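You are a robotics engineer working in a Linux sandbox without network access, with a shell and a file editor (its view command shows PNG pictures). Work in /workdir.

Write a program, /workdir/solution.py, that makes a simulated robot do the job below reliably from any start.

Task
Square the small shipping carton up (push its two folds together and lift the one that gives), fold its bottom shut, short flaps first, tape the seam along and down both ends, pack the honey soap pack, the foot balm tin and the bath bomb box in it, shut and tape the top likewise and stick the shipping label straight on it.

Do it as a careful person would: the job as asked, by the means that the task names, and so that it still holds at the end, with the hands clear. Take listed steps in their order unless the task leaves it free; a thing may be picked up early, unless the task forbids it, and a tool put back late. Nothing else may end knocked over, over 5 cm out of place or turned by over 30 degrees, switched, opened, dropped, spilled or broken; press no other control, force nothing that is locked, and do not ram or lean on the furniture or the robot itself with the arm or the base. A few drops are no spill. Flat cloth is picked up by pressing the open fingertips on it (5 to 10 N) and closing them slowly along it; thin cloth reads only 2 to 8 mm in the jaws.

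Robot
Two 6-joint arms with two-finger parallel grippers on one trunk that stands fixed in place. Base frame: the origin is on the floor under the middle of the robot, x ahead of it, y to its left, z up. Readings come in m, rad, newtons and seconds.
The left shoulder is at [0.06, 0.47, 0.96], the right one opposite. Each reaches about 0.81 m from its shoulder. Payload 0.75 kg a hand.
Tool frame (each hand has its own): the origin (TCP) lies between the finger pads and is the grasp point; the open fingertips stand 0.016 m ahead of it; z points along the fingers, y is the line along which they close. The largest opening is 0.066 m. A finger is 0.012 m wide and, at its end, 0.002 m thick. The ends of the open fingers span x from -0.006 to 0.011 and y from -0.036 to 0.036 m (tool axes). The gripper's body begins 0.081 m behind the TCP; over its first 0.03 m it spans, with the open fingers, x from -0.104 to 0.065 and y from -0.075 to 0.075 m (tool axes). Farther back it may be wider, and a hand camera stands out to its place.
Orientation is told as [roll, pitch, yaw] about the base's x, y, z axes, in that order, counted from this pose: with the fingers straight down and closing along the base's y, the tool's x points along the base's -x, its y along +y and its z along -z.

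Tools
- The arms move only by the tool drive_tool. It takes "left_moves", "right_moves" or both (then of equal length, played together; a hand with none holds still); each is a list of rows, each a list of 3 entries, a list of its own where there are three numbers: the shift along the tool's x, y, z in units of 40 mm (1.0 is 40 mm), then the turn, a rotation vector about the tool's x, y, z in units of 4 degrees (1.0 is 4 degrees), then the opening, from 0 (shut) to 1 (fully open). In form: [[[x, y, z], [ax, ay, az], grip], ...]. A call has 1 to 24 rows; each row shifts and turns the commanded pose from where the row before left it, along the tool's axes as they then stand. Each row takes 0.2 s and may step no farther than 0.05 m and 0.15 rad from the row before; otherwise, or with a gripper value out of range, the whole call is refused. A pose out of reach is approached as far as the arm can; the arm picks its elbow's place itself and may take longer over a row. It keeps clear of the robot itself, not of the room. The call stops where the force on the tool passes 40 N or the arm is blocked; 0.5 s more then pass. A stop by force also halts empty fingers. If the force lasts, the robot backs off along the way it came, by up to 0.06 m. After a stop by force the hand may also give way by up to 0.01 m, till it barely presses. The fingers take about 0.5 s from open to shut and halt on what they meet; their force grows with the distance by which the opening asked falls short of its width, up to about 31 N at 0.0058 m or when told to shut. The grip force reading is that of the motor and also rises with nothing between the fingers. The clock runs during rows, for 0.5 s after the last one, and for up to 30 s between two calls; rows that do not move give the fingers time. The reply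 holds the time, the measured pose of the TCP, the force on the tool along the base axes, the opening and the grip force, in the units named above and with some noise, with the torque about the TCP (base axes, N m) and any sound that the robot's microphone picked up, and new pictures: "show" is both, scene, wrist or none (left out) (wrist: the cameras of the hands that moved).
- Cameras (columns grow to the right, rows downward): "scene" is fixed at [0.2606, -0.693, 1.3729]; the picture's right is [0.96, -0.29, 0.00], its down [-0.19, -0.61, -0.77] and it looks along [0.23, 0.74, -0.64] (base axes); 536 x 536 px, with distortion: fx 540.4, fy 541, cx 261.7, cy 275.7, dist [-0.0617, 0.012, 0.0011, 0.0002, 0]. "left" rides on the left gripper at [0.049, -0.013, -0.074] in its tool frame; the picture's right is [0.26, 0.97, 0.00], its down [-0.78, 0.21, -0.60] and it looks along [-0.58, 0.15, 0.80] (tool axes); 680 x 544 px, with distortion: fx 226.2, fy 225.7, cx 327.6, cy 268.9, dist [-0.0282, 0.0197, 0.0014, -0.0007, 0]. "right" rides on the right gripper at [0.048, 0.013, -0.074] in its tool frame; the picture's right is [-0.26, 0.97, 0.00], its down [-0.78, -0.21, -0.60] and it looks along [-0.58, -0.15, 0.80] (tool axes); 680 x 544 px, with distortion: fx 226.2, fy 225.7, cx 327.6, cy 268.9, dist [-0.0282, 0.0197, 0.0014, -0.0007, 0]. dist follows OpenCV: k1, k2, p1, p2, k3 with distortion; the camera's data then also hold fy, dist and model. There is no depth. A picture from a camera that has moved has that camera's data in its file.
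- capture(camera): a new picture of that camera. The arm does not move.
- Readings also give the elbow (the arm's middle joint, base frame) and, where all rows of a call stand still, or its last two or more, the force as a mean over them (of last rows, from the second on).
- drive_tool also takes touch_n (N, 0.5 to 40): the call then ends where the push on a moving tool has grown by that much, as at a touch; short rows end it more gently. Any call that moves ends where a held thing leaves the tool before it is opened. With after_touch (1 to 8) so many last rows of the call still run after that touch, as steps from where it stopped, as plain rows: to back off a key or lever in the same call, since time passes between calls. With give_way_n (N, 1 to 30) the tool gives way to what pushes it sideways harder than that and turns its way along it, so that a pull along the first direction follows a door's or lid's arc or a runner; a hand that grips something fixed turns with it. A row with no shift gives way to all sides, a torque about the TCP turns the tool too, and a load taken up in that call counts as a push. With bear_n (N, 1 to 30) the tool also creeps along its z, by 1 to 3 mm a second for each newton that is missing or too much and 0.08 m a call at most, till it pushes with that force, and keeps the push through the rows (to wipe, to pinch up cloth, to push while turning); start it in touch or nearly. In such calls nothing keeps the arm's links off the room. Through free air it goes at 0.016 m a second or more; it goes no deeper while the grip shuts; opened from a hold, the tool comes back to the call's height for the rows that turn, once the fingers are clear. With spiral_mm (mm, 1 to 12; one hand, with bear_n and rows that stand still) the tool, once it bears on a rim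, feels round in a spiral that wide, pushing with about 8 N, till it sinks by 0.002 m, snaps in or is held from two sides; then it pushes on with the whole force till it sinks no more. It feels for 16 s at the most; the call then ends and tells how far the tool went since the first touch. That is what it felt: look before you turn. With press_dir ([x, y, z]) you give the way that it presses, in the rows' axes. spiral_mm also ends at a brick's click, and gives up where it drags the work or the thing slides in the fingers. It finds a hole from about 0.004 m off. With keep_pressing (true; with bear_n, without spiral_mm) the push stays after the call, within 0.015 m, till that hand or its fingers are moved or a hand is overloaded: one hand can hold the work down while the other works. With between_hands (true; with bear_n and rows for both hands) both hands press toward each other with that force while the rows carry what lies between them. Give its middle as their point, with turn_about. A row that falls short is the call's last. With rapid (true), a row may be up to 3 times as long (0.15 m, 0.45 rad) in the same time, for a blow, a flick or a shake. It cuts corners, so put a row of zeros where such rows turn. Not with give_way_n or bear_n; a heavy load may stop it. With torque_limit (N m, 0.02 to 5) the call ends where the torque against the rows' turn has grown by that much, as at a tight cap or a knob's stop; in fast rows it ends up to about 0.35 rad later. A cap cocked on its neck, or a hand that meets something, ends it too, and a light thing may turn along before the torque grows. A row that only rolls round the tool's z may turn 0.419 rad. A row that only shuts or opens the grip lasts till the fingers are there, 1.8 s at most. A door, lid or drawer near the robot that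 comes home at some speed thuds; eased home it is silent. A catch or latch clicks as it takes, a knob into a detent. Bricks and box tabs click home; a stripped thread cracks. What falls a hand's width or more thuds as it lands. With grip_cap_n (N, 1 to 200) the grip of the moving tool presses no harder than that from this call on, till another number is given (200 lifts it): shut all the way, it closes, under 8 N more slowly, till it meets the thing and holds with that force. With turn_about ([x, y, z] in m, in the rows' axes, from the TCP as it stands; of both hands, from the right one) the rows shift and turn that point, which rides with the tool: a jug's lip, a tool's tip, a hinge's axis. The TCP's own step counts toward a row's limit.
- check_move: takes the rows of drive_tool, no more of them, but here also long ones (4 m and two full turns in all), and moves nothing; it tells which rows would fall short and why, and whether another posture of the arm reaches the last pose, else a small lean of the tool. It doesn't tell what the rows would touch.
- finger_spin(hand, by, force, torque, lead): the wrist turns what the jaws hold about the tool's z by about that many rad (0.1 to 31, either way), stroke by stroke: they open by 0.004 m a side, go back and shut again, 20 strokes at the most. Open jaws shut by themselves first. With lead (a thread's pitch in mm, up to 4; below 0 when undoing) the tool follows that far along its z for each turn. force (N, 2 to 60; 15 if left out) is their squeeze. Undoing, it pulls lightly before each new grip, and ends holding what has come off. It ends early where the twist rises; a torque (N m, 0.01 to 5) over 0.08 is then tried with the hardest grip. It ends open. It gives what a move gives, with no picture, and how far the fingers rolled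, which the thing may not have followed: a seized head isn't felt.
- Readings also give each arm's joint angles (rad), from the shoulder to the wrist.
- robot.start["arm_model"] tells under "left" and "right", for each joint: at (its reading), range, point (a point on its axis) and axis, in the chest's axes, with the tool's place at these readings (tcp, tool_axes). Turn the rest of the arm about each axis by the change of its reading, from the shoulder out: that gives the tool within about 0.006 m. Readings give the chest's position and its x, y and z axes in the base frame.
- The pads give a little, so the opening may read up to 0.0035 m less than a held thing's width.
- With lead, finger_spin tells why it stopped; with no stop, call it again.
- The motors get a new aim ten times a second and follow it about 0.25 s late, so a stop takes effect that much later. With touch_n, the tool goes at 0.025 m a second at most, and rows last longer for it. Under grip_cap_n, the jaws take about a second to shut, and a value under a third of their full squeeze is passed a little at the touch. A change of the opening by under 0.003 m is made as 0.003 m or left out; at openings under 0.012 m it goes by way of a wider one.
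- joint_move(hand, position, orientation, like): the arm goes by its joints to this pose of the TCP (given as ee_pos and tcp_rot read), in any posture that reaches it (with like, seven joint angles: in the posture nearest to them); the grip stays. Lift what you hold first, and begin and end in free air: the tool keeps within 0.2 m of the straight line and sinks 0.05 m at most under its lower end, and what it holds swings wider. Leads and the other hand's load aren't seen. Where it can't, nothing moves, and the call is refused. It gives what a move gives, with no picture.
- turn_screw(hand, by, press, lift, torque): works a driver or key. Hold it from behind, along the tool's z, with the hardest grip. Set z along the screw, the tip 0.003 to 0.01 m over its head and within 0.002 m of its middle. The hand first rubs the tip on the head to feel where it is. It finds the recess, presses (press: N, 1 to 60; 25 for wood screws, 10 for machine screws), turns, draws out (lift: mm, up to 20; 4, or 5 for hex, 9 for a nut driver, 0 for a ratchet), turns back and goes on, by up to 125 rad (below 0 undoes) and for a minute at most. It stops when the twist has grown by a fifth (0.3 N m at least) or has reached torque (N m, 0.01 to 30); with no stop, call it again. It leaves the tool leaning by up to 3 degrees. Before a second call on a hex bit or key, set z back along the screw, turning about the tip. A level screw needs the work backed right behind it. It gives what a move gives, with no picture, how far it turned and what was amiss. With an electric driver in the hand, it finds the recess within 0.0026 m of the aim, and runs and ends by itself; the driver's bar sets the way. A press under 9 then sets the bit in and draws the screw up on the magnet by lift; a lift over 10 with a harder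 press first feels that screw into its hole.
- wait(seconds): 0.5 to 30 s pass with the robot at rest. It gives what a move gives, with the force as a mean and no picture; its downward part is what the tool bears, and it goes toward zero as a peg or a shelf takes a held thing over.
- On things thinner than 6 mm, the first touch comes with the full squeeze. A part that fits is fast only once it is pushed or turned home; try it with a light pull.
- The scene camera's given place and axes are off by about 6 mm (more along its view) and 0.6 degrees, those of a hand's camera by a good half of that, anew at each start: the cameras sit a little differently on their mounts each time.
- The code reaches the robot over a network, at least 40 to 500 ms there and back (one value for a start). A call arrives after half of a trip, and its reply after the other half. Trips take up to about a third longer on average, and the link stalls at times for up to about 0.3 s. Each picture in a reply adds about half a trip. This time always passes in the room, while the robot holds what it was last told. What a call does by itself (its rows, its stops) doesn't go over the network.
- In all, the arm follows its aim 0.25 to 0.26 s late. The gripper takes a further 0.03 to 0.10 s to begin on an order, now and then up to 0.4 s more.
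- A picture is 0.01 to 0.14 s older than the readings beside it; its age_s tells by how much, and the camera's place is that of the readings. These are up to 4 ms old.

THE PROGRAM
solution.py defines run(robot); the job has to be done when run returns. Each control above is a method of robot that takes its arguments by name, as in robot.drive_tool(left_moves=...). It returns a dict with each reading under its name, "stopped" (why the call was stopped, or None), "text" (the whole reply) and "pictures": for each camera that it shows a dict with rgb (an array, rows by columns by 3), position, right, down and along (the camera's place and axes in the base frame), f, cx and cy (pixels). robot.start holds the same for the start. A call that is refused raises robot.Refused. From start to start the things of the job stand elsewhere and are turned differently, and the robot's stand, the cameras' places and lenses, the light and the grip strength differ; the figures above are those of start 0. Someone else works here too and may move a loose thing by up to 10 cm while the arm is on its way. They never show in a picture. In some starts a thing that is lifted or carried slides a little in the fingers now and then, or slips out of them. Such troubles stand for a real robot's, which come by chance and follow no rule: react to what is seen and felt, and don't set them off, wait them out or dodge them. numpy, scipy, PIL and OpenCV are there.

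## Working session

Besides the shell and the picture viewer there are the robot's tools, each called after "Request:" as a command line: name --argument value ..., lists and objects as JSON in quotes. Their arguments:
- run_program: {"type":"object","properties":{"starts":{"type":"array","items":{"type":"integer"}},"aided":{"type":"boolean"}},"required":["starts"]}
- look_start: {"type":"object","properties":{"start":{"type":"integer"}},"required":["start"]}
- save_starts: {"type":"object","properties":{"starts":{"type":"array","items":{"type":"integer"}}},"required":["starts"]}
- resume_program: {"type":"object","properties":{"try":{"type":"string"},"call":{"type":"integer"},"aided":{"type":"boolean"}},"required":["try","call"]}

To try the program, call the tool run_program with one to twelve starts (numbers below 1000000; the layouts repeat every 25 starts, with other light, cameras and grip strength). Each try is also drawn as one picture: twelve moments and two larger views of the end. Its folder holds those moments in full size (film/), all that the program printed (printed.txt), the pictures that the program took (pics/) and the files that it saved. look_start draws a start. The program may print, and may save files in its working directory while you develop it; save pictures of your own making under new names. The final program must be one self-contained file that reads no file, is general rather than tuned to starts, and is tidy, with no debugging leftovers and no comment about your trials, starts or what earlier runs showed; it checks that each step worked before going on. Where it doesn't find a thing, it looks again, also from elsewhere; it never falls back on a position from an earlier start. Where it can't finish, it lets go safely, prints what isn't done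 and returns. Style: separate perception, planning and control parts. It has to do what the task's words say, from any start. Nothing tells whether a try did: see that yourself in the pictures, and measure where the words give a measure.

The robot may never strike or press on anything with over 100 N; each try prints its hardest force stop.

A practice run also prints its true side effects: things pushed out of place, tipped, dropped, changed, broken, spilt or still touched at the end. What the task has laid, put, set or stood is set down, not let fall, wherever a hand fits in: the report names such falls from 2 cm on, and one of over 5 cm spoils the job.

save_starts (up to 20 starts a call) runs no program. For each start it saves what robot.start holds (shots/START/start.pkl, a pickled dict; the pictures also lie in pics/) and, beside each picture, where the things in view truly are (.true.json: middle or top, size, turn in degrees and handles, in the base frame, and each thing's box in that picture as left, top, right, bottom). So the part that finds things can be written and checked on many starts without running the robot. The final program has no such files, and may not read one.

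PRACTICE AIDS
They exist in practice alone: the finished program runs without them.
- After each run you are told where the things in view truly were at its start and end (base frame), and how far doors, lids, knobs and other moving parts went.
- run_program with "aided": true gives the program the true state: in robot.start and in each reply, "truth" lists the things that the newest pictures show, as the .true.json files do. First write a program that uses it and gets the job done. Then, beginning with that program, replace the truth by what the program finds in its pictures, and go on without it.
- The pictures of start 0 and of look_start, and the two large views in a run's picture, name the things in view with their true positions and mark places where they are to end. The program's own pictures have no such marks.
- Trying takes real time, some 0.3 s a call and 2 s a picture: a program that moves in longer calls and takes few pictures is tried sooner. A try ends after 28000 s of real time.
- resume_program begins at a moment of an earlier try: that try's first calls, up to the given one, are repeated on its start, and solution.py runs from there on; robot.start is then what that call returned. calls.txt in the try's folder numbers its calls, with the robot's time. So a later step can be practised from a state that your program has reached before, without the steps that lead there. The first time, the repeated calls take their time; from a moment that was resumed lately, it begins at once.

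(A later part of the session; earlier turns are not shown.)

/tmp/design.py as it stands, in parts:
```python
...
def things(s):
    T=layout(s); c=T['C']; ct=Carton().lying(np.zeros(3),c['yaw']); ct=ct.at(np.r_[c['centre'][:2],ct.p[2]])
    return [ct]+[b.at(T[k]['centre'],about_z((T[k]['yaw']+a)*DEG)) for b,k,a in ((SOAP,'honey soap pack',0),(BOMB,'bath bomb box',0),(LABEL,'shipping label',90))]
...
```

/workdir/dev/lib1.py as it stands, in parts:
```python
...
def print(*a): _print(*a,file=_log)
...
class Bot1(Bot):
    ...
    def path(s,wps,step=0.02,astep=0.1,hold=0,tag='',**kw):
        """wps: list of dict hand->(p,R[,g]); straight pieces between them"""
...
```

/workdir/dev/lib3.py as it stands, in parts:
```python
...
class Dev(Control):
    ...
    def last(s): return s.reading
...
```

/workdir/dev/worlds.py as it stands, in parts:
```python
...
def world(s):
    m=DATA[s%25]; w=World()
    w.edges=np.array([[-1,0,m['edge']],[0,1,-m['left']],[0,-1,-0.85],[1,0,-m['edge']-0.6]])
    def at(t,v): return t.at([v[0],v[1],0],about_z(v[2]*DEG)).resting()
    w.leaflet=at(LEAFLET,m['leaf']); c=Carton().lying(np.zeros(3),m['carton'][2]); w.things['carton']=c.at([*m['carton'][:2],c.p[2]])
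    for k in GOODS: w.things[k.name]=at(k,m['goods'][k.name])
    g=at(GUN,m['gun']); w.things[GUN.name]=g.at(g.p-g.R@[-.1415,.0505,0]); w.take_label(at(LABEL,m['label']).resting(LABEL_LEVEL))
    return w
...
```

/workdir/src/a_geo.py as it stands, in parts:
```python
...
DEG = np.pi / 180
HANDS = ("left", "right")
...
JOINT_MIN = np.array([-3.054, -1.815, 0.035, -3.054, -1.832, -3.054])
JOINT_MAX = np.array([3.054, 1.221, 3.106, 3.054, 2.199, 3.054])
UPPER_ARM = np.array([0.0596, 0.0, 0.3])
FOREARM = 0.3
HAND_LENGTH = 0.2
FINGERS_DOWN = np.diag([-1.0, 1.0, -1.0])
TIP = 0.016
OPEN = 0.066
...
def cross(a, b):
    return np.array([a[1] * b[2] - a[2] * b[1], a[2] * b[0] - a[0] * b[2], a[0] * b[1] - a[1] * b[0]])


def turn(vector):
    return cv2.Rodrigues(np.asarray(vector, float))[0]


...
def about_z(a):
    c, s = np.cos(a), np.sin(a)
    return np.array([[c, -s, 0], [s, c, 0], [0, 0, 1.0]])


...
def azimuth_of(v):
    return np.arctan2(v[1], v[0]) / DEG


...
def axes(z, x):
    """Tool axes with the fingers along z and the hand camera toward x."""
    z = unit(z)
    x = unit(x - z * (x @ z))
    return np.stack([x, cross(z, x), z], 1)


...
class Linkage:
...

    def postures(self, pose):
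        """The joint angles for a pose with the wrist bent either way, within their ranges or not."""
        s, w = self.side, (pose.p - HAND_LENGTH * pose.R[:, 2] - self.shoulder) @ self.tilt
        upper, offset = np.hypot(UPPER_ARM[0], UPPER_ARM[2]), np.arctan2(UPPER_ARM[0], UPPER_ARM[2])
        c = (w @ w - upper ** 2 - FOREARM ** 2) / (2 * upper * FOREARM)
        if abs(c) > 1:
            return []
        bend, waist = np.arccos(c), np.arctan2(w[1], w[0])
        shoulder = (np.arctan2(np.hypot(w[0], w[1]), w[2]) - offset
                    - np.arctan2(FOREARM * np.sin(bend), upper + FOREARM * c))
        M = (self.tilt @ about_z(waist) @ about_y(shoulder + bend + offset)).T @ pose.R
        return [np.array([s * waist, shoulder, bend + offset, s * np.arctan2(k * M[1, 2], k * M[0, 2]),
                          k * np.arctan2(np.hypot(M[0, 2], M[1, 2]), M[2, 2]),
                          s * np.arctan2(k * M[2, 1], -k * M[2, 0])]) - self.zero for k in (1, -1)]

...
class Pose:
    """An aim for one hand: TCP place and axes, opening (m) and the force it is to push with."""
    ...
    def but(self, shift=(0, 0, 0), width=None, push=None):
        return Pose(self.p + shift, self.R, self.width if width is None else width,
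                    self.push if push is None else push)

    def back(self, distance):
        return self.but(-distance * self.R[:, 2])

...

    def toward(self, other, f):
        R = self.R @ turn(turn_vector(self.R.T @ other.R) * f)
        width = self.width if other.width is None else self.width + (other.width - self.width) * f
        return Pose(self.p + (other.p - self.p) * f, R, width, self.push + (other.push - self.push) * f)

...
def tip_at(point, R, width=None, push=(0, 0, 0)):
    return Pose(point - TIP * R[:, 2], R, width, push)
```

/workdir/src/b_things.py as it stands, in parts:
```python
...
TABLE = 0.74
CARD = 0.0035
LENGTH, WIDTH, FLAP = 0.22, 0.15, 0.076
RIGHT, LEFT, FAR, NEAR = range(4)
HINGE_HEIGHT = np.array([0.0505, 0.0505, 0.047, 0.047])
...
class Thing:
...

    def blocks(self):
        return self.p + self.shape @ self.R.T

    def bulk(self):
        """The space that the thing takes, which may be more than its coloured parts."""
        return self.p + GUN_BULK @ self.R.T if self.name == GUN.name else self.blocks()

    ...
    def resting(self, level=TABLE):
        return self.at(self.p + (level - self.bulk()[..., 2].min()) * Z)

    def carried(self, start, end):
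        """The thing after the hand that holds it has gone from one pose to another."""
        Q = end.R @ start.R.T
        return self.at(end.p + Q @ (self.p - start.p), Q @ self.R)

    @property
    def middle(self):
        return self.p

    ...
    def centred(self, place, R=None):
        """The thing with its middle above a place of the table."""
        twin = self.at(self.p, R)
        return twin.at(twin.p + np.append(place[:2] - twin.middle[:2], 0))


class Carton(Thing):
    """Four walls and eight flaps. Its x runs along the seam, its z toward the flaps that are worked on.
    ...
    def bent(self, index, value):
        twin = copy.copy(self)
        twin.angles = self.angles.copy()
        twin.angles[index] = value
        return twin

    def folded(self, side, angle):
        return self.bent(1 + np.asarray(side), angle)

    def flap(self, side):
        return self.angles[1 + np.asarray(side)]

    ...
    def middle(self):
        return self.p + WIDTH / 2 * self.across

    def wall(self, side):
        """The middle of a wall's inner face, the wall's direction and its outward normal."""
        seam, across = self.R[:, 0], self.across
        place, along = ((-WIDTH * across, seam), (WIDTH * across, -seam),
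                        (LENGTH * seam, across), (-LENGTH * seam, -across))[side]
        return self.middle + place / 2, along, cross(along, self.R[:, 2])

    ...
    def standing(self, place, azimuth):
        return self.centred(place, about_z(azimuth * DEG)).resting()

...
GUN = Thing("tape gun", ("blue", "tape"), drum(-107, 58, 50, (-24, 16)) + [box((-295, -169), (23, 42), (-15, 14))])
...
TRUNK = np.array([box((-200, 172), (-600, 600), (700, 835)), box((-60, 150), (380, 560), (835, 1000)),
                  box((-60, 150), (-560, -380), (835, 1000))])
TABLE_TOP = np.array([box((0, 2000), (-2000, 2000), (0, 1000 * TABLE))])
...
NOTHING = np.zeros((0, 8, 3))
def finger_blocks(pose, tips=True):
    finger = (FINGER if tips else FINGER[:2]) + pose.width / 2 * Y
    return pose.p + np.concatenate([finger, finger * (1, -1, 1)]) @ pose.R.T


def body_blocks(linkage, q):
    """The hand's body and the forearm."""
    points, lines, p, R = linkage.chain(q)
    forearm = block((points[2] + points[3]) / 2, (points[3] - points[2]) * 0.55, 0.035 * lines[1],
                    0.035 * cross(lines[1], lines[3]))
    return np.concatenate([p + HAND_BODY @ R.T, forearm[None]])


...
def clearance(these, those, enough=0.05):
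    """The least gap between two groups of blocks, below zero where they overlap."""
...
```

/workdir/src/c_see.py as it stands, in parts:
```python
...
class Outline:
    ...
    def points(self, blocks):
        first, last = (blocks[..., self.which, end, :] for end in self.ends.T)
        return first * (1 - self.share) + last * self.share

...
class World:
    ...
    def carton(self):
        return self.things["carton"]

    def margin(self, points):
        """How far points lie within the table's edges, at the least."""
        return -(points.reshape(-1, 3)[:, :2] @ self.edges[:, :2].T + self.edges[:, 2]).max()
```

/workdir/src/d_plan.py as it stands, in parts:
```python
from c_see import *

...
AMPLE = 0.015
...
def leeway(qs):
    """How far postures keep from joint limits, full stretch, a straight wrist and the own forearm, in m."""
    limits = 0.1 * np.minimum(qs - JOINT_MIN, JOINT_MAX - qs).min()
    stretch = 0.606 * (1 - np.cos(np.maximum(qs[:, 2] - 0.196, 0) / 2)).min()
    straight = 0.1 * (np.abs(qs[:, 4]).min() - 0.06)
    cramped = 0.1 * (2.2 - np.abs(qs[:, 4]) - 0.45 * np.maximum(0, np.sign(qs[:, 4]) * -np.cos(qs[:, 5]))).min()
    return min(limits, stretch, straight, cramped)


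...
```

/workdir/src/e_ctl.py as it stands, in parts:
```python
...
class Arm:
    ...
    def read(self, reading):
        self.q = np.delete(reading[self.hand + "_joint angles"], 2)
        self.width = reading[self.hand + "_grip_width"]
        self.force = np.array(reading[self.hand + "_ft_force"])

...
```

View /tmp/a.png

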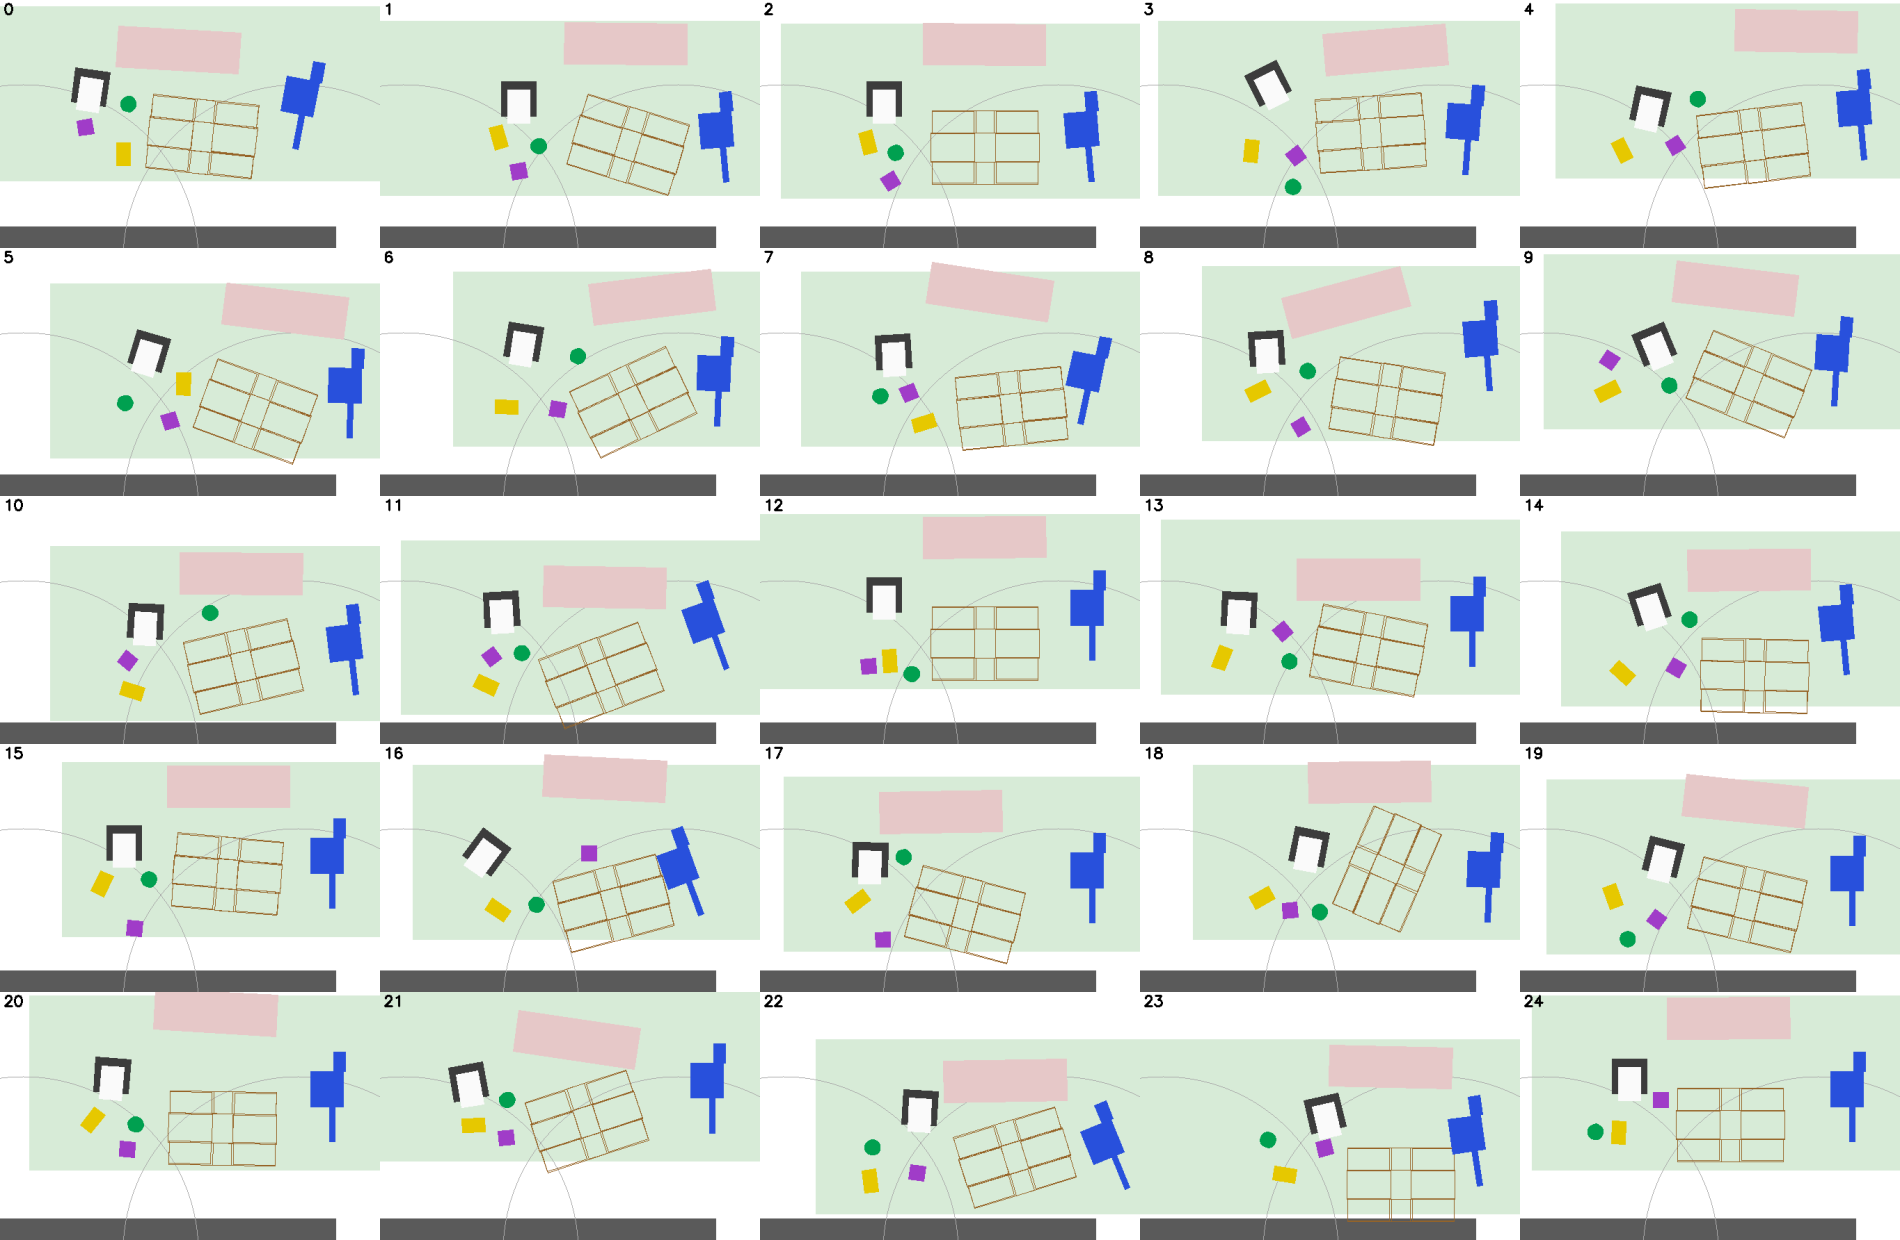

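```bash
cd /workdir
python3 - <<'E'
p='/workdir/src/b_things.py'; s=open(p).read()
s=s.replace('''    def blocks(self):
        found = np.empty((3, 4, 8, 3))
''','''    def flap_axes(self, side, angle):
        """The direction from an upper flap's hinge to its edge, and the normal of its outer face."""
        out, up, a = self.wall(side)[2], self.R[:, 2], angle * DEG
        return np.cos(a) * up - np.sin(a) * out, np.sin(a) * up + np.cos(a) * out

    def blocks(self):
        found = np.empty((3, 4, 8, 3))
''')
s=s.replace('''    def carried(self, start, end):
        """The thing after the hand that holds it has gone from one pose to another."""
        Q = end.R @ start.R.T
        return self.at(end.p + Q @ (self.p - start.p), Q @ self.R)
''','''    def carried(self, start, end):
        """The thing after the hand that holds it has gone from one pose to another."""
        pose = Pose(self.p, self.R).carried(start, end)
        return self.at(pose.p, pose.R)
''')
open(p,'w').write(s)
p='/workdir/src/a_geo.py'; s=open(p).read()
s=s.replace('''    def toward(self, other, f):''','''    def carried(self, start, end):
        """The pose after something that it rides on has gone from one place and axes to another."""
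        Q = end.R @ start.R.T
        return Pose(end.p + Q @ (self.p - start.p), Q @ self.R, self.width, Q @ self.push)

    def toward(self, other, f):''')
s=s.replace('''FOREARM = 0.3
''','''FOREARM = 0.3
REACH = np.linalg.norm(UPPER_ARM) + FOREARM
''')
s=s.replace('''    def postures(self, pose):''','''    def slack(self, pose):
        """How much farther the arm could stretch than a pose needs."""
        return REACH - np.linalg.norm(pose.p - HAND_LENGTH * pose.R[:, 2] - self.shoulder)

    def postures(self, pose):''')
open(p,'w').write(s)
E
cat > src/d_ways.py <<'E'
from c_see import *

# ======================================================================
# Planning: the ways of the hands for each piece of work
#
# A way is a list of poses that begins in free air. Where a piece of work
# can be done in several ways, they come in the order of preference.
# ======================================================================

PINCH_OPENING = 0.036
GUN_HANG = 51.2 * DEG
GUN_GRIP = np.array([-0.195, 0.033, -0.007])
ROLLER_IN_HAND = np.array([0.164, 0.032, 0.119])
ROLLER_RADIUS = 0.012


def ramp(value, *points):
    """Piecewise linear through (value, result) points."""
    return np.interp(value, *zip(*points))


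def steps(first, last, size):
    return np.linspace(first, last, 1 + max(1, int(np.ceil(abs(last - first) / size))))


def carry(thing, goal, lift, flip=np.zeros(3)):
    """A thing's places as it is lifted, turned by flip about its own axes, and set down at the goal."""
    yaw = azimuth_of((goal.R @ (thing.R @ turn(flip)).T)[:, 0]) * DEG
    shift = goal.middle - thing.middle
    size = max(np.linalg.norm(shift) / 0.06, abs(yaw) / 0.3, np.linalg.norm(flip) / 0.3, 1)
    return [thing] + [thing.centred(thing.middle + f * shift, about_z(f * yaw) @ thing.R @ turn(f * flip)).resting(TABLE + lift)
                      for f in steps(0, 1, 1 / size)] + [goal]


def holding(grip, places):
    """The poses of a hand that keeps its grip on a thing through its places."""
    return [grip.carried(places[0], place) for place in places]


def pinch_ways(carton, side, places=(0.0,)):
    """Onto a flap's free edge, at a place along its hinge."""
    hinge, along, _ = carton.hinge(side)
    outward, _ = carton.flap_axes(side, carton.flap(side))
    for tilt, place, facing in itertools.product(np.array([0, 20, -20, 35, -35]) * DEG, places, (1, -1)):
        R = axes(np.sin(tilt) * along - np.cos(tilt) * outward, facing * along)
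        grip = Pose(hinge + 0.06 * outward + place * along, R, PINCH_OPENING)
        yield [grip.but(0.05 * outward), grip]


def finger_on_flap(carton, side, angle, radius, elevation):
    """A point just over a flap's outer face; the direction of fingers that come from outside, and that across them."""
    hinge, _, out = carton.hinge(side)
    outward, face = carton.flap_axes(side, angle)
    c, s = np.cos(elevation * DEG), np.sin(elevation * DEG)
    return hinge + radius * outward + 0.003 * face, -c * out - s * Z, c * Z - s * out


def hook_ways(carton, side):
    """Bend a short flap far into the carton with the outer finger's pad, so that it stays level."""
    _, along, out = carton.hinge(side)
    start = min(carton.flap(side), 80) - 12
    for lean in np.array([25, -25]) * DEG:
        way, cube = [], np.sign(lean) * along
        for a in steps(start, 162, 15):
            point, ahead, inward = finger_on_flap(carton, side, a, ramp(a, (30, 0.064), (90, 0.052)),
                                                  ramp(a, (0, 70), (45, 75), (90, 85), (135, 88), (160, 98)))
            point = point - ramp(a, (20, 0.015), (70, 0.038)) * cube + 0.015 * inward
            force = ramp(a, (0, 0), (15, 8), (30, 8), (50, 2), (100, 0), (162, -5))
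            way.append(tip_at(point, axes(np.cos(lean) * ahead - np.sin(lean) * along, cube), 0.03, -force * out))
        yield [way[0].but(0.04 * Z)] + way


def fork_pose(carton, side, angle, place, facing, elevation, radius, width):
    _, along, _ = carton.hinge(side)
    point, ahead, inward = finger_on_flap(carton, side, angle, radius, elevation)
    return tip_at(point + place * carton.R[:, 0] - width / 2 * inward, axes(ahead, facing * along), width)


def fork_ways(carton, side, place):
    """Fold a long flap down with the upper finger; the lower one ends against the wall."""
    out = carton.wall(side)[2]
    for facing in (1, -1):
        way = [fork_pose(carton, side, a, place, facing, ramp(a, (-45, 25), (0, 35), (90, 55)),
                         ramp(a, (30, 0.064), (90, 0.053)), ramp(a, (-30, 0.03), (30, OPEN)))
               .but(push=-ramp(a, (0, 1), (15, 8), (30, 8), (80, 0)) * out)
               for a in steps(min(carton.flap(side), 60) - 15, 90, 15)]
        yield [way[0].but(0.02 * out + 0.02 * Z)] + way


def steady_ways(carton):
    """Hold the shut carton by its left top edge, clear of the tape."""
    out = carton.wall(LEFT)[2]
    for facing in (1, -1):
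        pose = fork_pose(carton, LEFT, 90, 0.04, facing, 48, 0.032, 0.045)
        yield [pose.but(0.06 * out + 0.07 * Z), pose.but(0.01 * out + 0.02 * Z), pose]


def seam_point(carton, along=0.0, across=0.0, up=0.0):
    """A point counted from the middle of the shut flaps' outer face."""
    return carton.middle + carton.R @ np.array([along, across, HINGE_HEIGHT[RIGHT] + CARD / 2 + up])


def hold_ways(carton):
    """Close both long flaps with one finger on each, near the end where the tape arrives last."""
    seam = carton.R[:, 0]
    for lean, facing in itertools.product((0.0, 0.3, 0.6), (-1, 1)):
        way = [tip_at(seam_point(carton, -0.07, 0, 0.064 * np.cos(a * DEG)),
                      axes(ramp(a, (50, lean), (80, 0)) * seam - Z, facing * seam),
                      min(OPEN, 2 * (0.079 - 0.064 * np.sin(a * DEG)))) for a in steps(45, 90, 10)]
        yield [way[0].back(0.04)] + way


def gun_in_hand():
    """The tape gun in tool axes, as it hangs from a hand that took it from above."""
    nose = np.array([np.sin(GUN_HANG), 0, np.cos(GUN_HANG)])
    return GUN.at(ROLLER_IN_HAND, np.stack([nose, -Y, cross(nose, -Y)], 1))


def tape_ways(carton, gun):
    """The four parts of a taping stroke from the far to the near end, for a gun given in tool axes."""
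    seam, end = carton.R[:, 0], LENGTH / 2 + CARD + ROLLER_RADIUS

    def roller(along, up, lean, push=(0, 0)):
        c, s = np.cos(lean * DEG), np.sin(lean * DEG)
        nose, roll = s * seam - c * Z, c * seam + s * Z
        R = np.stack([nose, roll, cross(nose, roll)], 1) @ gun.R.T
        return Pose(seam_point(carton, along, 0, up) - R @ gun.p, R, 0.0, push[0] * seam + push[1] * Z)

    far = [roller(end + 0.025, 0.04, -10), roller(end + 0.02, -0.047, -15), roller(end, -0.047, -15, (-5.5, 0)),
           roller(end, -0.012, -15, (-5.5, 0)), roller(end, -0.002, -15, (-4, 0))]
    onto = [roller(end, 0.016, -12), roller(0.108, 0.018, -12), roller(0.105, ROLLER_RADIUS, -8, (0, -8)),
            roller(0.055, ROLLER_RADIUS, 0, (0, -8))]
    along = [roller(0.02, ROLLER_RADIUS, 5, (0, -7)), roller(-0.02, ROLLER_RADIUS, 10, (0, -7)),
             roller(-0.107, ROLLER_RADIUS, 10, (0, -7))]
    near = [roller(-0.107, 0.02, 35), roller(-end - 0.01, 0.02, 55), roller(-end - 0.01, -0.01, 55),
            roller(-end, -0.01, 55, (5, 0)), roller(-end, -0.06, 55, (5, 0)), roller(-0.15, -0.06, 40),
            roller(-0.18, -0.03, 25), roller(-0.2, 0.05, 15)]
    return far, onto, along, near
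E
python3 - <<'E'
p='/workdir/src/d_plan.py'; s=open(p).read()
s=s.replace("from c_see import *","from d_ways import *")
s=s.replace('''    """How far postures keep from joint limits, full stretch, a straight wrist and the own forearm, in m."""
    limits = 0.1 * np.minimum(qs - JOINT_MIN, JOINT_MAX - qs).min()
    stretch = 0.606 * (1 - np.cos(np.maximum(qs[:, 2] - 0.196, 0) / 2)).min()
''','''    """How far a series of postures keeps from joint limits, jumps, a straight wrist and the own forearm, in m."""
    limits = 0.1 * np.minimum(qs - JOINT_MIN, JOINT_MAX - qs).min()
    smooth = 0.03 * (1.5 - np.abs(np.diff(qs, axis=0)).max(initial=0))
''').replace("min(limits, stretch, straight, cramped)","min(limits, smooth, straight, cramped)")
s+='''

class Stroke:
    """A way that a hand can follow: its postures, the blocks of the arm at each, and the least room it leaves."""

    def __init__(self, room, hand=None, way=None, postures=None, blocks=None, partner=None):
        self.room, self.hand, self.way = room, hand, way
        self.postures, self.blocks, self.partner = postures, blocks, partner

    @property
    def swept(self):
        own = self.blocks.reshape(-1, 8, 3)
        return own if self.partner is None else np.concatenate([own, self.partner.swept])


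def best(strokes):
    """The first stroke with ample room, or else the one with the most."""
    top = Stroke(-1.0)
    for stroke in strokes:
        top = max(top, stroke, key=lambda one: one.room)
        if top.room >= AMPLE:
            break
    return top


class Planner:
    """Chooses among ways, and chooses where the carton is to stand for them."""

    def __init__(self, world):
        self.world = world
        self.linkage = {hand: world.rig.linkage(hand) for hand in HANDS}
        self.fixed = np.concatenate([TRUNK, world.leaflet.blocks(), world.feeder.blocks()])
        self.floor = -1.0

    def strokes(self, hand, ways, near=NOTHING, partner=None, together=False, held=NOTHING, others=NOTHING):
        """Strokes along the ways. The fingers may touch what is near; the partner moves along or has ended its way."""
        linkage, near, others = self.linkage[hand], np.concatenate([near, TABLE_TOP]), np.concatenate([self.fixed, others])
        for way in ways:
            slack = min([AMPLE if partner is None else partner.room] + [linkage.slack(pose) for pose in way])
            if slack <= max(self.floor, 0.0):
                yield Stroke(slack)
                continue
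            for qs in np.unwrap([linkage.postures(pose) for pose in way], axis=0).swapaxes(0, 1):
                room = min(slack, leeway(qs))
                if room <= max(self.floor, 0.0):
                    yield Stroke(room)
                    continue
                bodies = np.array([body_blocks(linkage, q) for q in qs])
                blocks = np.concatenate([bodies, [np.concatenate([finger_blocks(p), p.p + held @ p.R.T]) for p in way]], 1)
                room = min(room, clearance(blocks.reshape(-1, 8, 3), others, AMPLE),
                           clearance(bodies.reshape(-1, 8, 3), near, AMPLE) + 0.008)
                if partner is not None and room > self.floor:
                    pairs = zip(blocks, partner.blocks) if together else [(blocks.reshape(-1, 8, 3), partner.blocks[-1])]
                    room = min([room] + [clearance(a, b, 0.025) - 0.005 for a, b in pairs])
                self.note = (hand, slack, leeway(qs), room)
                yield Stroke(room, hand, way, qs, blocks, partner)

    def pair(self, first, second):
        """The best stroke of those that second gives for each of the first strokes as its partner."""
        return best(stroke for one in first
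                    for stroke in (second(one) if one.room > max(self.floor, 0.0) else [one]))

    def short_flap(self, carton, side):
        """One hand pinches another flap, then the other hand hooks the short flap."""
        brace, hand = HANDS if side == FAR else HANDS[::-1]
        near = carton.folded(side, 90).blocks()
        pinches = list(pinch_ways(carton, NEAR) if side == FAR else pinch_ways(carton, RIGHT, (0.06, 0.03, 0.0)))
        hook = best(self.strokes(hand, hook_ways(carton, side), near))
        if hook.room <= max(self.floor, 0.0):
            return hook
        return self.pair(self.strokes(brace, pinches, near), lambda pinch: self.strokes(hand, [hook.way], near, pinch))

    def long_flaps(self, carton):
        """The right hand pinches its flap while the left folds the other one; then the right folds its own."""
        near = carton.folded([RIGHT, LEFT], 90).blocks()

        def at(place):
            first = self.pair(self.strokes("right", pinch_ways(carton, RIGHT, (place,)), near),
                              lambda pinch: self.strokes("left", fork_ways(carton, LEFT, place), near, pinch))
            return self.pair([first], lambda one: self.strokes("right", fork_ways(carton, RIGHT, place), near, one))

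        return best(map(at, (0.0, 0.03, -0.03)))

    def hold(self, carton):
        return best(self.strokes("left", hold_ways(carton), carton.blocks()))

    def taping(self, carton, gun):
        """The gun's stroke, with the left hand's steadying as its partner."""
        near = carton.blocks()
        return self.pair(self.strokes("left", steady_ways(carton), near), lambda steady: self.strokes(
            "right", [sum(tape_ways(carton, gun), [])], near, steady, held=gun.bulk()))

    def closing(self, carton):
        """All the strokes that shut and tape the carton's upper end."""
        shut = carton.folded(range(4), 90)
        yield self.hold(shut)
        yield self.short_flap(carton, FAR)
        yield self.taping(shut, gun_in_hand())
        yield self.short_flap(carton.folded(FAR, 90), NEAR)
        yield self.long_flaps(carton.folded([FAR, NEAR], 90))

    def footing(self, carton):
        """The room that a standing carton has to the table's edges and to the fixed things."""
        blocks = carton.blocks()
        return min(self.world.margin(blocks[:4]) + 0.005, clearance(blocks, self.fixed, AMPLE))

    def room_for(self, carton, work, floor=-1.0):
        """The least room in a piece of work; the count stops as soon as it is down to the floor."""
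        self.floor, room = floor, self.footing(carton)
        strokes = work(carton)
        while room > floor and (stroke := next(strokes, None)):
            room = min(room, stroke.room)
        self.floor = -1.0
        return room

    def station(self, carton, work, azimuths):
        """The carton turned and shifted to where the work has the most room, as little as is needed for that."""
        def placed(spot):
            return carton.centred(spot, about_z((spot[2] - carton.azimuth) * DEG) @ carton.R)

        here = np.append(carton.middle[:2], carton.azimuth)
        spots = list(map(np.array, itertools.product(np.arange(0.28, 0.58, 0.04), np.arange(-0.2, 0.17, 0.04), azimuths)))
        top, room = here, self.room_for(carton, work, -0.03)
        for size in (None, 0.02, 0.02, 0.01, 0.01, 0.005):
            if size:
                spots = [top + np.array(step) * (size, size, 400 * size) for step in itertools.product((-1, 0, 1), repeat=3)]
            for spot in sorted(spots, key=lambda one: np.linalg.norm((one - here) * (1, 1, 0.002))):
                if room < AMPLE and (found := self.room_for(placed(spot), work, max(room, -0.03) + 0.0005)) > max(room, -0.03) + 0.0005:
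                    top, room = spot, found
        return placed(top), room
'''
open(p,'w').write(s)
E
cat > /tmp/p1.py <<'E'
import sys; sys.path.insert(0,'/workdir/dev')
from top import *
from d_plan import *
def one(s):
    w=world(s); P=Planner(w); o=f'{s:2d} edge {-w.edges[0,2]*-1:.2f}'
    for name,c in (('B',Carton().bent(0,90)),('C',Carton().bent(0,90).bent([5,6,7,8],90).folded([0,1],-35))):
        t0=time.time(); c=c.standing(np.array([0.39,-0.04]),-25)
        c,room=P.station(c,P.closing,range(-70,1,15))
        o+=f' | {name} {c.middle[:2]} az {c.azimuth:.0f} room {room*1e3:.0f} foot {P.footing(c)*1e3:.0f} {[round(k.room*1e3) for k in P.closing(c)]} {time.time()-t0:.0f}s'
    print(o,flush=True)
if __name__=='__main__':
    import multiprocessing as mp
    mp.Pool(2).map(one,[int(a) for a in sys.argv[1:]] or range(25),1)
E
time OMP_NUM_THREADS=1 python3 /tmp/p1.py 2 21 23 0
```

```text
21 edge 0.37 | B [ 0.39 -0.04] az -25 room -110 foot -110 [15, -6, -2, -2, 15] 1s | C [ 0.39 -0.04] az -25 room -110 foot -110 [15, -5, 6, -7, 15] 1s
 2 edge 0.27 | B [ 0.41 -0.06] az -25 room -7 foot 10 [0, -2, -5, -7, 15] 3s | C [ 0.405 -0.04 ] az -23 room -1 foot 6 [15, -1, 6, -1, 15] 3s
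23 edge 0.19 | B [0.36 0.  ] az -25 room -7 foot -5 [15, -7, 4, -7, 15] 3s | C [ 0.32 -0.04] az -10 room -7 foot 10 [15, -7, -2, -7, 15] 4s
 0 edge 0.33 | B [ 0.435 -0.055] az -23 room -24 foot -24 [-9, -24, -14, -7, 15] 3s | C [ 0.45 -0.04] az -25 room -12 foot -10 [15, -12, -12, -7, 15] 2s
real	0m13.044s
user	0m22.068s
sys	0m0.183s
```

```bash
cd /workdir && cat > dev/why.py <<'E'
"""which constraint binds"""
import sys; sys.path.insert(0,'/workdir/dev')
from top import *
from d_plan import *
NAMES=['rail','cube','block','mount','wrist','fore']
def why(P,hand,way,near=NOTHING,held=NOTHING,tag=''):
    L=P.linkage[hand]; sl=[L.slack(p) for p in way]
    if min(sl)<0: print(tag,hand,'slack',(np.array(sl)*1e3).round()); return
    for qs in np.unwrap([L.postures(p) for p in way],axis=0).swapaxes(0,1):
        lim=np.minimum(qs-JOINT_MIN,JOINT_MAX-qs).min(0)
        if lim.min()<-0.3: print(tag,hand,'  limits q%d %.0f'%(lim.argmin()+1,lim.min()/DEG)); continue
        B=np.array([body_blocks(L,q) for q in qs]); C=np.array([[clearance(b[None],np.concatenate([near,TABLE_TOP])) for b in bb] for bb in B]); i,j=np.unravel_index(C.argmin(),C.shape)
        A=np.concatenate([B.reshape(-1,8,3)]+[np.concatenate([finger_blocks(p),p.p+held@p.R.T]) for p in way])
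        print(tag,hand,f'slack {min(sl)*1e3:.0f} leeway {leeway(qs)*1e3:.0f} (lim q{lim.argmin()+1} {lim.min()/DEG:.0f}, q5 {qs[:,4].min()/DEG:.0f}..{qs[:,4].max()/DEG:.0f} q4 {qs[:,3].min()/DEG:.0f}..{qs[:,3].max()/DEG:.0f} q6 {qs[:,5].min()/DEG:.0f}..{qs[:,5].max()/DEG:.0f}) near {C.min()*1e3:.0f} {NAMES[j]}@{i}/{len(way)} trunk {clearance(A,TRUNK)*1e3:.0f} leaflet {clearance(A,P.world.leaflet.blocks())*1e3:.0f} feeder {clearance(A,P.world.feeder.blocks())*1e3:.0f}')
def closing(P,c):
    shut=c.folded(range(4),90)
    for w in hold_ways(shut): why(P,'left',w,shut.blocks(),tag='hold')
    for w in hook_ways(c,FAR): why(P,'right',w,c.folded(FAR,90).blocks(),tag='hookF')
    for w in hook_ways(c,NEAR): why(P,'left',w,c.folded([NEAR,FAR],90).blocks(),tag='hookN')
    g=gun_in_hand(); why(P,'right',sum(tape_ways(shut,g),[]),shut.blocks(),g.bulk(),'tape')
    for w in steady_ways(shut): why(P,'left',w,shut.blocks(),tag='steady')
    for w in fork_ways(c,LEFT,0): why(P,'left',w,shut.blocks(),tag='forkL')
    for w in fork_ways(c,RIGHT,0): why(P,'right',w,shut.blocks(),tag='forkR')
BOTTOM=Carton().bent(0,90); TOP=Carton().bent(0,90).bent([5,6,7,8],90).folded([0,1],-35)
if __name__=='__main__':
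    s,x,y,az=map(float,sys.argv[1:5]); P=Planner(world(int(s)))
    closing(P,(TOP if sys.argv[5:] else BOTTOM).standing(np.array([x,y]),az))
E
python3 dev/why.py 2 0.39 -0.04 -25
```

```text
hold left slack [-2. 14. 17. 20. 23. 26. 29.]
hold left slack [-2. 14. 17. 20. 23. 26. 29.]
hold left slack 26 leeway 42 (lim q2 27, q5 74..92 q4 -11..0 q6 36..42) near 50 rail@0/7 trunk 50 leaflet 50 feeder 50
hold left slack 26 leeway -9 (lim q4 -5, q5 -92..-74 q4 169..180 q6 -144..-138) near 50 rail@0/7 trunk 50 leaflet 50 feeder 50
hold left slack 26 leeway 24 (lim q2 27, q5 74..92 q4 -11..0 q6 -144..-138) near 50 rail@0/7 trunk 50 leaflet 50 feeder 50
hold left slack 26 leeway -9 (lim q4 -5, q5 -92..-74 q4 169..180 q6 36..42) near 50 rail@0/7 trunk 50 leaflet 50 feeder 50
hold left slack 26 leeway 38 (lim q2 27, q5 57..92 q4 -25..0 q6 36..54) near 50 rail@0/7 trunk 50 leaflet 50 feeder 50
hold left slack 26 leeway -9 (lim q4 -5, q5 -92..-57 q4 155..180 q6 -144..-126) near 50 rail@0/7 trunk 50 leaflet 50 feeder 50
hold left slack 26 leeway 24 (lim q2 27, q5 57..92 q4 -25..0 q6 -144..-126) near 50 rail@0/7 trunk 50 leaflet 50 feeder 50
hold left slack 26 leeway -9 (lim q4 -5, q5 -92..-57 q4 155..180 q6 36..54) near 50 rail@0/7 trunk 50 leaflet 50 feeder 50
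hookF right slack [-112.  -99.  -93.  -85.  -71.  -56.  -41.  -29.  -23.  -19.  -16.  -15.  -11.   -8.]
hookF right slack 11 leeway 39 (lim q2 26, q5 42..91 q4 2..30 q6 -30..-22) near -15 cube@13/14 trunk 50 leaflet 50 feeder 50
hookF right slack 11 leeway -6 (lim q4 -3, q5 -91..-42 q4 -178..-150 q6 150..158) near -15 cube@13/14 trunk 50 leaflet 50 feeder 50
hookN left slack [31. 47. 36. 23. 15. 11.  6.  2. -2. -1.  2.  7.  3.  1.]
hookN left slack 57 leeway 41 (lim q2 27, q5 46..70 q4 11..27 q6 -68..-62) near -15 cube@13/14 trunk 50 leaflet 50 feeder 50
hookN left slack 57 leeway 11 (lim q4 6, q5 -70..-46 q4 -169..-153 q6 112..118) near -15 cube@13/14 trunk 50 leaflet 50 feeder 50
tape right slack [ -5.  24.  37.  22.  18.  16.  25.  39.  79.  99. 114. 119. 116. 100. 110. 116. 130. 133. 122.  80.]
steady left slack 21 leeway 34 (lim q2 19, q5 76..88 q4 42..42 q6 4..6) near 50 rail@0/3 trunk 50 leaflet 50 feeder 50
steady left slack 21 leeway -2 (lim q6 -1, q5 -88..-76 q4 -138..-138 q6 -176..-174) near 50 rail@0/3 trunk 50 leaflet 50 feeder 50
steady left slack 21 leeway -2 (lim q6 -1, q5 76..88 q4 42..42 q6 -176..-174) near 50 rail@0/3 trunk 50 leaflet 50 feeder 50
steady left slack 21 leeway 22 (lim q5 17, q5 -88..-76 q4 -138..-138 q6 4..6) near 50 rail@0/3 trunk 50 leaflet 50 feeder 50
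forkL left slack 58 leeway 43 (lim q2 29, q5 70..81 q4 36..60 q6 -13..6) near 47 cube@8/9 trunk 50 leaflet 50 feeder 50
forkL left slack 58 leeway -19 (lim q6 -11, q5 -81..-70 q4 -144..-120 q6 167..186) near 47 cube@8/9 trunk 50 leaflet 50 feeder 50
forkL left slack 58 leeway -19 (lim q6 -11, q5 70..81 q4 36..60 q6 167..186) near 47 cube@8/9 trunk 50 leaflet 50 feeder 50
forkL left slack 58 leeway 34 (lim q5 24, q5 -81..-70 q4 -144..-120 q6 -13..6) near 47 cube@8/9 trunk 50 leaflet 50 feeder 50
forkR right   limits q6 -57
forkR right slack 214 leeway 27 (lim q4 20, q5 -26..-19 q4 -155..-79 q6 -27..52) near 47 cube@8/9 trunk 50 leaflet 50 feeder 50
forkR right slack 214 leeway 27 (lim q3 42, q5 19..26 q4 25..101 q6 -27..52) near 47 cube@8/9 trunk 50 leaflet 50 feeder 50
forkR right   limits q6 -57
```

```bash
cd /workdir && python3 - <<'E'
p='src/d_ways.py'; s=open(p).read()
a=s.index('def finger_on_flap'); b=s.index('def seam_point')
s=s[:a]+'''def finger_on_flap(carton, side, angle, radius, elevation, lean, facing):
    """A fingertip just over a flap's outer face. The hand comes from outside and leans along the hinge."""
    hinge, along, out = carton.hinge(side)
    outward, face = carton.flap_axes(side, angle)
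    ahead = -np.cos(elevation * DEG) * out - np.sin(elevation * DEG) * Z
    R = axes(np.cos(lean * DEG) * ahead - np.sin(lean * DEG) * along, facing * along)
    return tip_at(hinge + radius * outward + 0.003 * face, R), R[:, 1] * np.sign(-R[:, 1] @ out)


def hook_ways(carton, side):
    """Bend a short flap far into the carton with the outer finger's pad, so that it stays level."""
    _, along, out = carton.hinge(side)
    for lean, facing in itertools.product((25, 33), (1, -1)):
        way = []
        for a in steps(min(carton.flap(side), 80) - 12, 162, 15):
            elevation = ramp(a, (0, 70), (45, 75), (90, 85), (135, 88), (160, 98))
            pose, inward = finger_on_flap(carton, side, a, ramp(a, (30, 0.064), (90, 0.052)), elevation, lean * facing, facing)
            aside = ramp(a, (20, 0.6), (70, 1.5)) * lean / 1000 * facing * along
            force = ramp(a, (0, 0), (15, 8), (30, 8), (50, 2), (100, 0), (162, -5))
            way.append(pose.but(0.015 * inward - aside, 0.03, -force * out))
        yield [way[0].back(0.03)] + way


def fork_pose(carton, side, place, width, *finger):
    pose, inward = finger_on_flap(carton, side, *finger)
    return pose.but(place * carton.R[:, 0] - width / 2 * inward, width)


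def fork_ways(carton, side, place):
    """Fold a long flap down with the upper finger; the lower one ends against the wall."""
    out = carton.wall(side)[2]
    for lean, facing in itertools.product((0, 20, -20, 35, -35), (1, -1)):
        way = [fork_pose(carton, side, place, ramp(a, (-30, 0.03), (30, OPEN)), a, ramp(a, (30, 0.064), (90, 0.053)),
                         ramp(a, (-45, 25), (0, 35), (90, 55)), lean, facing)
               .but(push=-ramp(a, (0, 1), (15, 8), (30, 8), (80, 0)) * out)
               for a in steps(min(carton.flap(side), 60) - 15, 90, 15)]
        yield [way[0].but(0.01 * out + 0.02 * Z)] + way


def steady_ways(carton):
    """Hold the shut carton by its left top edge, clear of the tape."""
    out = carton.wall(LEFT)[2]
    for lean, place, facing in itertools.product((0, 20, 35), (0.04, 0.0), (1, -1)):
        pose = fork_pose(carton, LEFT, place, 0.045, 90, 0.032, 48, lean, facing)
        yield [pose.but(0.02 * out + 0.04 * Z), pose.but(0.01 * out + 0.02 * Z), pose]


'''+s[b:]
s=s.replace('''    far = [roller(end + 0.025, 0.04, -10), roller(end + 0.02, -0.047, -15), roller(end, -0.047, -15, (-5.5, 0)),
           roller(end, -0.012, -15, (-5.5, 0)), roller(end, -0.002, -15, (-4, 0))]
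''','''    far = [roller(end + 0.025, -0.03, -5).but(-0.03 * carton.across), roller(end + 0.015, -0.047, -15),
           roller(end, -0.047, -15, (-5.5, 0)), roller(end, -0.012, -15, (-5.5, 0)), roller(end, -0.002, -15, (-4, 0))]
''')
open(p,'w').write(s)
p='src/d_plan.py'; s=open(p).read()
s=s.replace("near = carton.folded(side, 90).blocks()\n        pinches","near = carton.folded(side, 170).blocks()\n        pinches")
a=s.index('    def closing'); b=s.index('    def footing')
s=s[:a]+'''    def short_flaps(self, carton):
        yield self.short_flap(carton, FAR)
        yield self.short_flap(carton.folded(FAR, 90), NEAR)

    def sealing(self, carton):
        shut = carton.folded(range(4), 90)
        yield self.hold(shut)
        yield self.taping(shut, gun_in_hand())
        yield self.long_flaps(carton.folded([FAR, NEAR], 90))

    def closing(self, carton):
        yield from self.short_flaps(carton)
        yield from self.sealing(carton)

'''+s[b:]
s=s.replace("for spot in sorted(spots","for spot in sorted(spots").replace("self.room_for(carton, work, -0.03)","self.room_for(carton, work)")
open(p,'w').write(s)
E
cat > /tmp/p1.py <<'E'
import sys; sys.path.insert(0,'/workdir/dev')
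from why import *
def one(s):
    w=world(s); P=Planner(w); o=f'{s:2d} edge {-w.edges[0,2]*-1:.2f}'
    for name,c0 in (('B',BOTTOM),('C',TOP)):
      for work in (P.closing,P.short_flaps,P.sealing):
        t0=time.time(); c=c0.standing(np.array([0.39,-0.04]),-25)
        c,room=P.station(c,work,range(-90,1,15))
        o+=f' | {name} {work.__name__[:4]} {c.middle[:2].round(2)} az {c.azimuth:.0f} f{P.footing(c)*1e3:.0f} {[round(k.room*1e3) for k in work(c)]} {time.time()-t0:.0f}s'
        if room>0.008 and work==P.closing: break
    print(o,flush=True)
if __name__=='__main__':
    import multiprocessing as mp
    mp.Pool(2).map(one,[int(a) for a in sys.argv[1:]] or range(25),1)
E
time OMP_NUM_THREADS=1 python3 /tmp/p1.py 2 21 23 0 22 10 11 4
```

```text
21 edge 0.37 | B clos [0.49 0.01] az -60 f2 [3, 3, 15, -3, -2] 26s | B shor [ 0.48 -0.04] az -75 f11 [3, 3] 6s | B seal [0.5  0.06] az 0 f15 [15, 0, 15] 6s | C clos [ 0.5  -0.01] az -39 f5 [9, 1, 7, 2, 8] 30s | C shor [ 0.48 -0.04] az -90 f15 [15, 15] 2s | C seal [0.49 0.05] az 0 f12 [15, 0, 15] 5s
 2 edge 0.27 | B clos [ 0.42 -0.02] az -37 f15 [3, 3, 15, 4, 15] 23s | B shor [ 0.4  -0.04] az -15 f6 [3, 3] 4s | B seal [ 0.42 -0.04] az -29 f15 [14, 6, 15] 6s | C clos [ 0.44 -0.04] az -30 f15 [13, 15, 15, 6, 15] 33s | C shor [ 0.44 -0.04] az -45 f15 [15, 15] 1s | C seal [ 0.44 -0.04] az -30 f15 [15, 6, 15] 12s
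23 edge 0.19 | B clos [ 0.32 -0.04] az -15 f6 [3, 3, 15, 6, 15] 6s | B shor [ 0.32 -0.04] az -15 f6 [3, 3] 5s | B seal [ 0.32 -0.04] az -15 f6 [15, 6, 15] 5s | C clos [ 0.32 -0.04] az -15 f6 [15, 15, 15, 0, 15] 29s | C shor [ 0.32 -0.04] az -75 f15 [15, 15] 1s | C seal [ 0.32 -0.04] az -15 f6 [15, 0, 15] 19s
 0 edge 0.33 | B clos [0.46 0.02] az -57 f14 [3, 3, 15, 0, 15] 42s | B shor [ 0.44 -0.04] az -75 f11 [3, 3] 7s | B seal [0.44 0.  ] az 0 f2 [13, 0, 15] 4s | C clos [ 0.48 -0.02] az -38 f15 [15, 13, 15, 4, 15] 39s | C shor [0.48 0.  ] az -45 f15 [15, 15] 1s | C seal [ 0.48 -0.02] az -38 f15 [15, 4, 15] 12s
22 edge 0.19 | B clos [ 0.36 -0.08] az -30 f9 [3, 3, 9, 6, 15] 6s | B shor [ 0.36 -0.04] az -45 f4 [3, 3] 6s | B seal [ 0.36 -0.08] az -30 f9 [9, 6, 15] 8s | C clos [ 0.38 -0.08] az -37 f9 [13, 15, 15, 6, 15] 30s | C shor [ 0.36 -0.08] az -45 f15 [15, 15] 1s | C seal [ 0.38 -0.08] az -37 f9 [15, 6, 15] 13s
10 edge 0.18 | B clos [ 0.36 -0.08] az -30 f15 [3, 3, 9, 6, 15] 7s | B shor [ 0.4  -0.08] az -30 f15 [3, 3] 7s | B seal [ 0.36 -0.08] az -30 f15 [9, 6, 15] 9s | C clos [ 0.4  -0.08] az -30 f15 [13, 15, 10, 6, 10] 32s | C shor [ 0.36 -0.04] az -45 f15 [15, 15] 1s | C seal [ 0.4  -0.08] az -30 f15 [10, 6, 10] 11s
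11 edge 0.20 | B clos [ 0.39 -0.04] az -25 f15 [3, 3, 15, 6, 15] 6s | B shor [ 0.39 -0.04] az -25 f15 [3, 3] 5s | B seal [ 0.39 -0.04] az -25 f15 [15, 6, 15] 12s | C clos [ 0.4  -0.08] az -45 f15 [15, 14, 15, 4, 13] 57s | C shor [ 0.39 -0.04] az -25 f15 [15, 15] 1s | C seal [ 0.4  -0.08] az -45 f15 [15, 4, 13] 20s
 4 edge 0.34 | B clos [0.44 0.04] az -73 f-4 [3, 3, 15, -4, -1] 18s | B shor [ 0.44 -0.08] az -90 f15 [3, 3] 7s | B seal [0.44 0.04] az -73 f-4 [15, -4, -1] 3s | C clos [ 0.48 -0.03] az -34 f9 [14, 9, 6, 4, 7] 35s | C shor [ 0.44 -0.06] az -80 f13 [15, 13] 2s | C seal [ 0.48 -0.03] az -34 f9 [6, 4, 7] 12s
real	5m29.924s
user	10m27.762s
sys	0m2.281s
```

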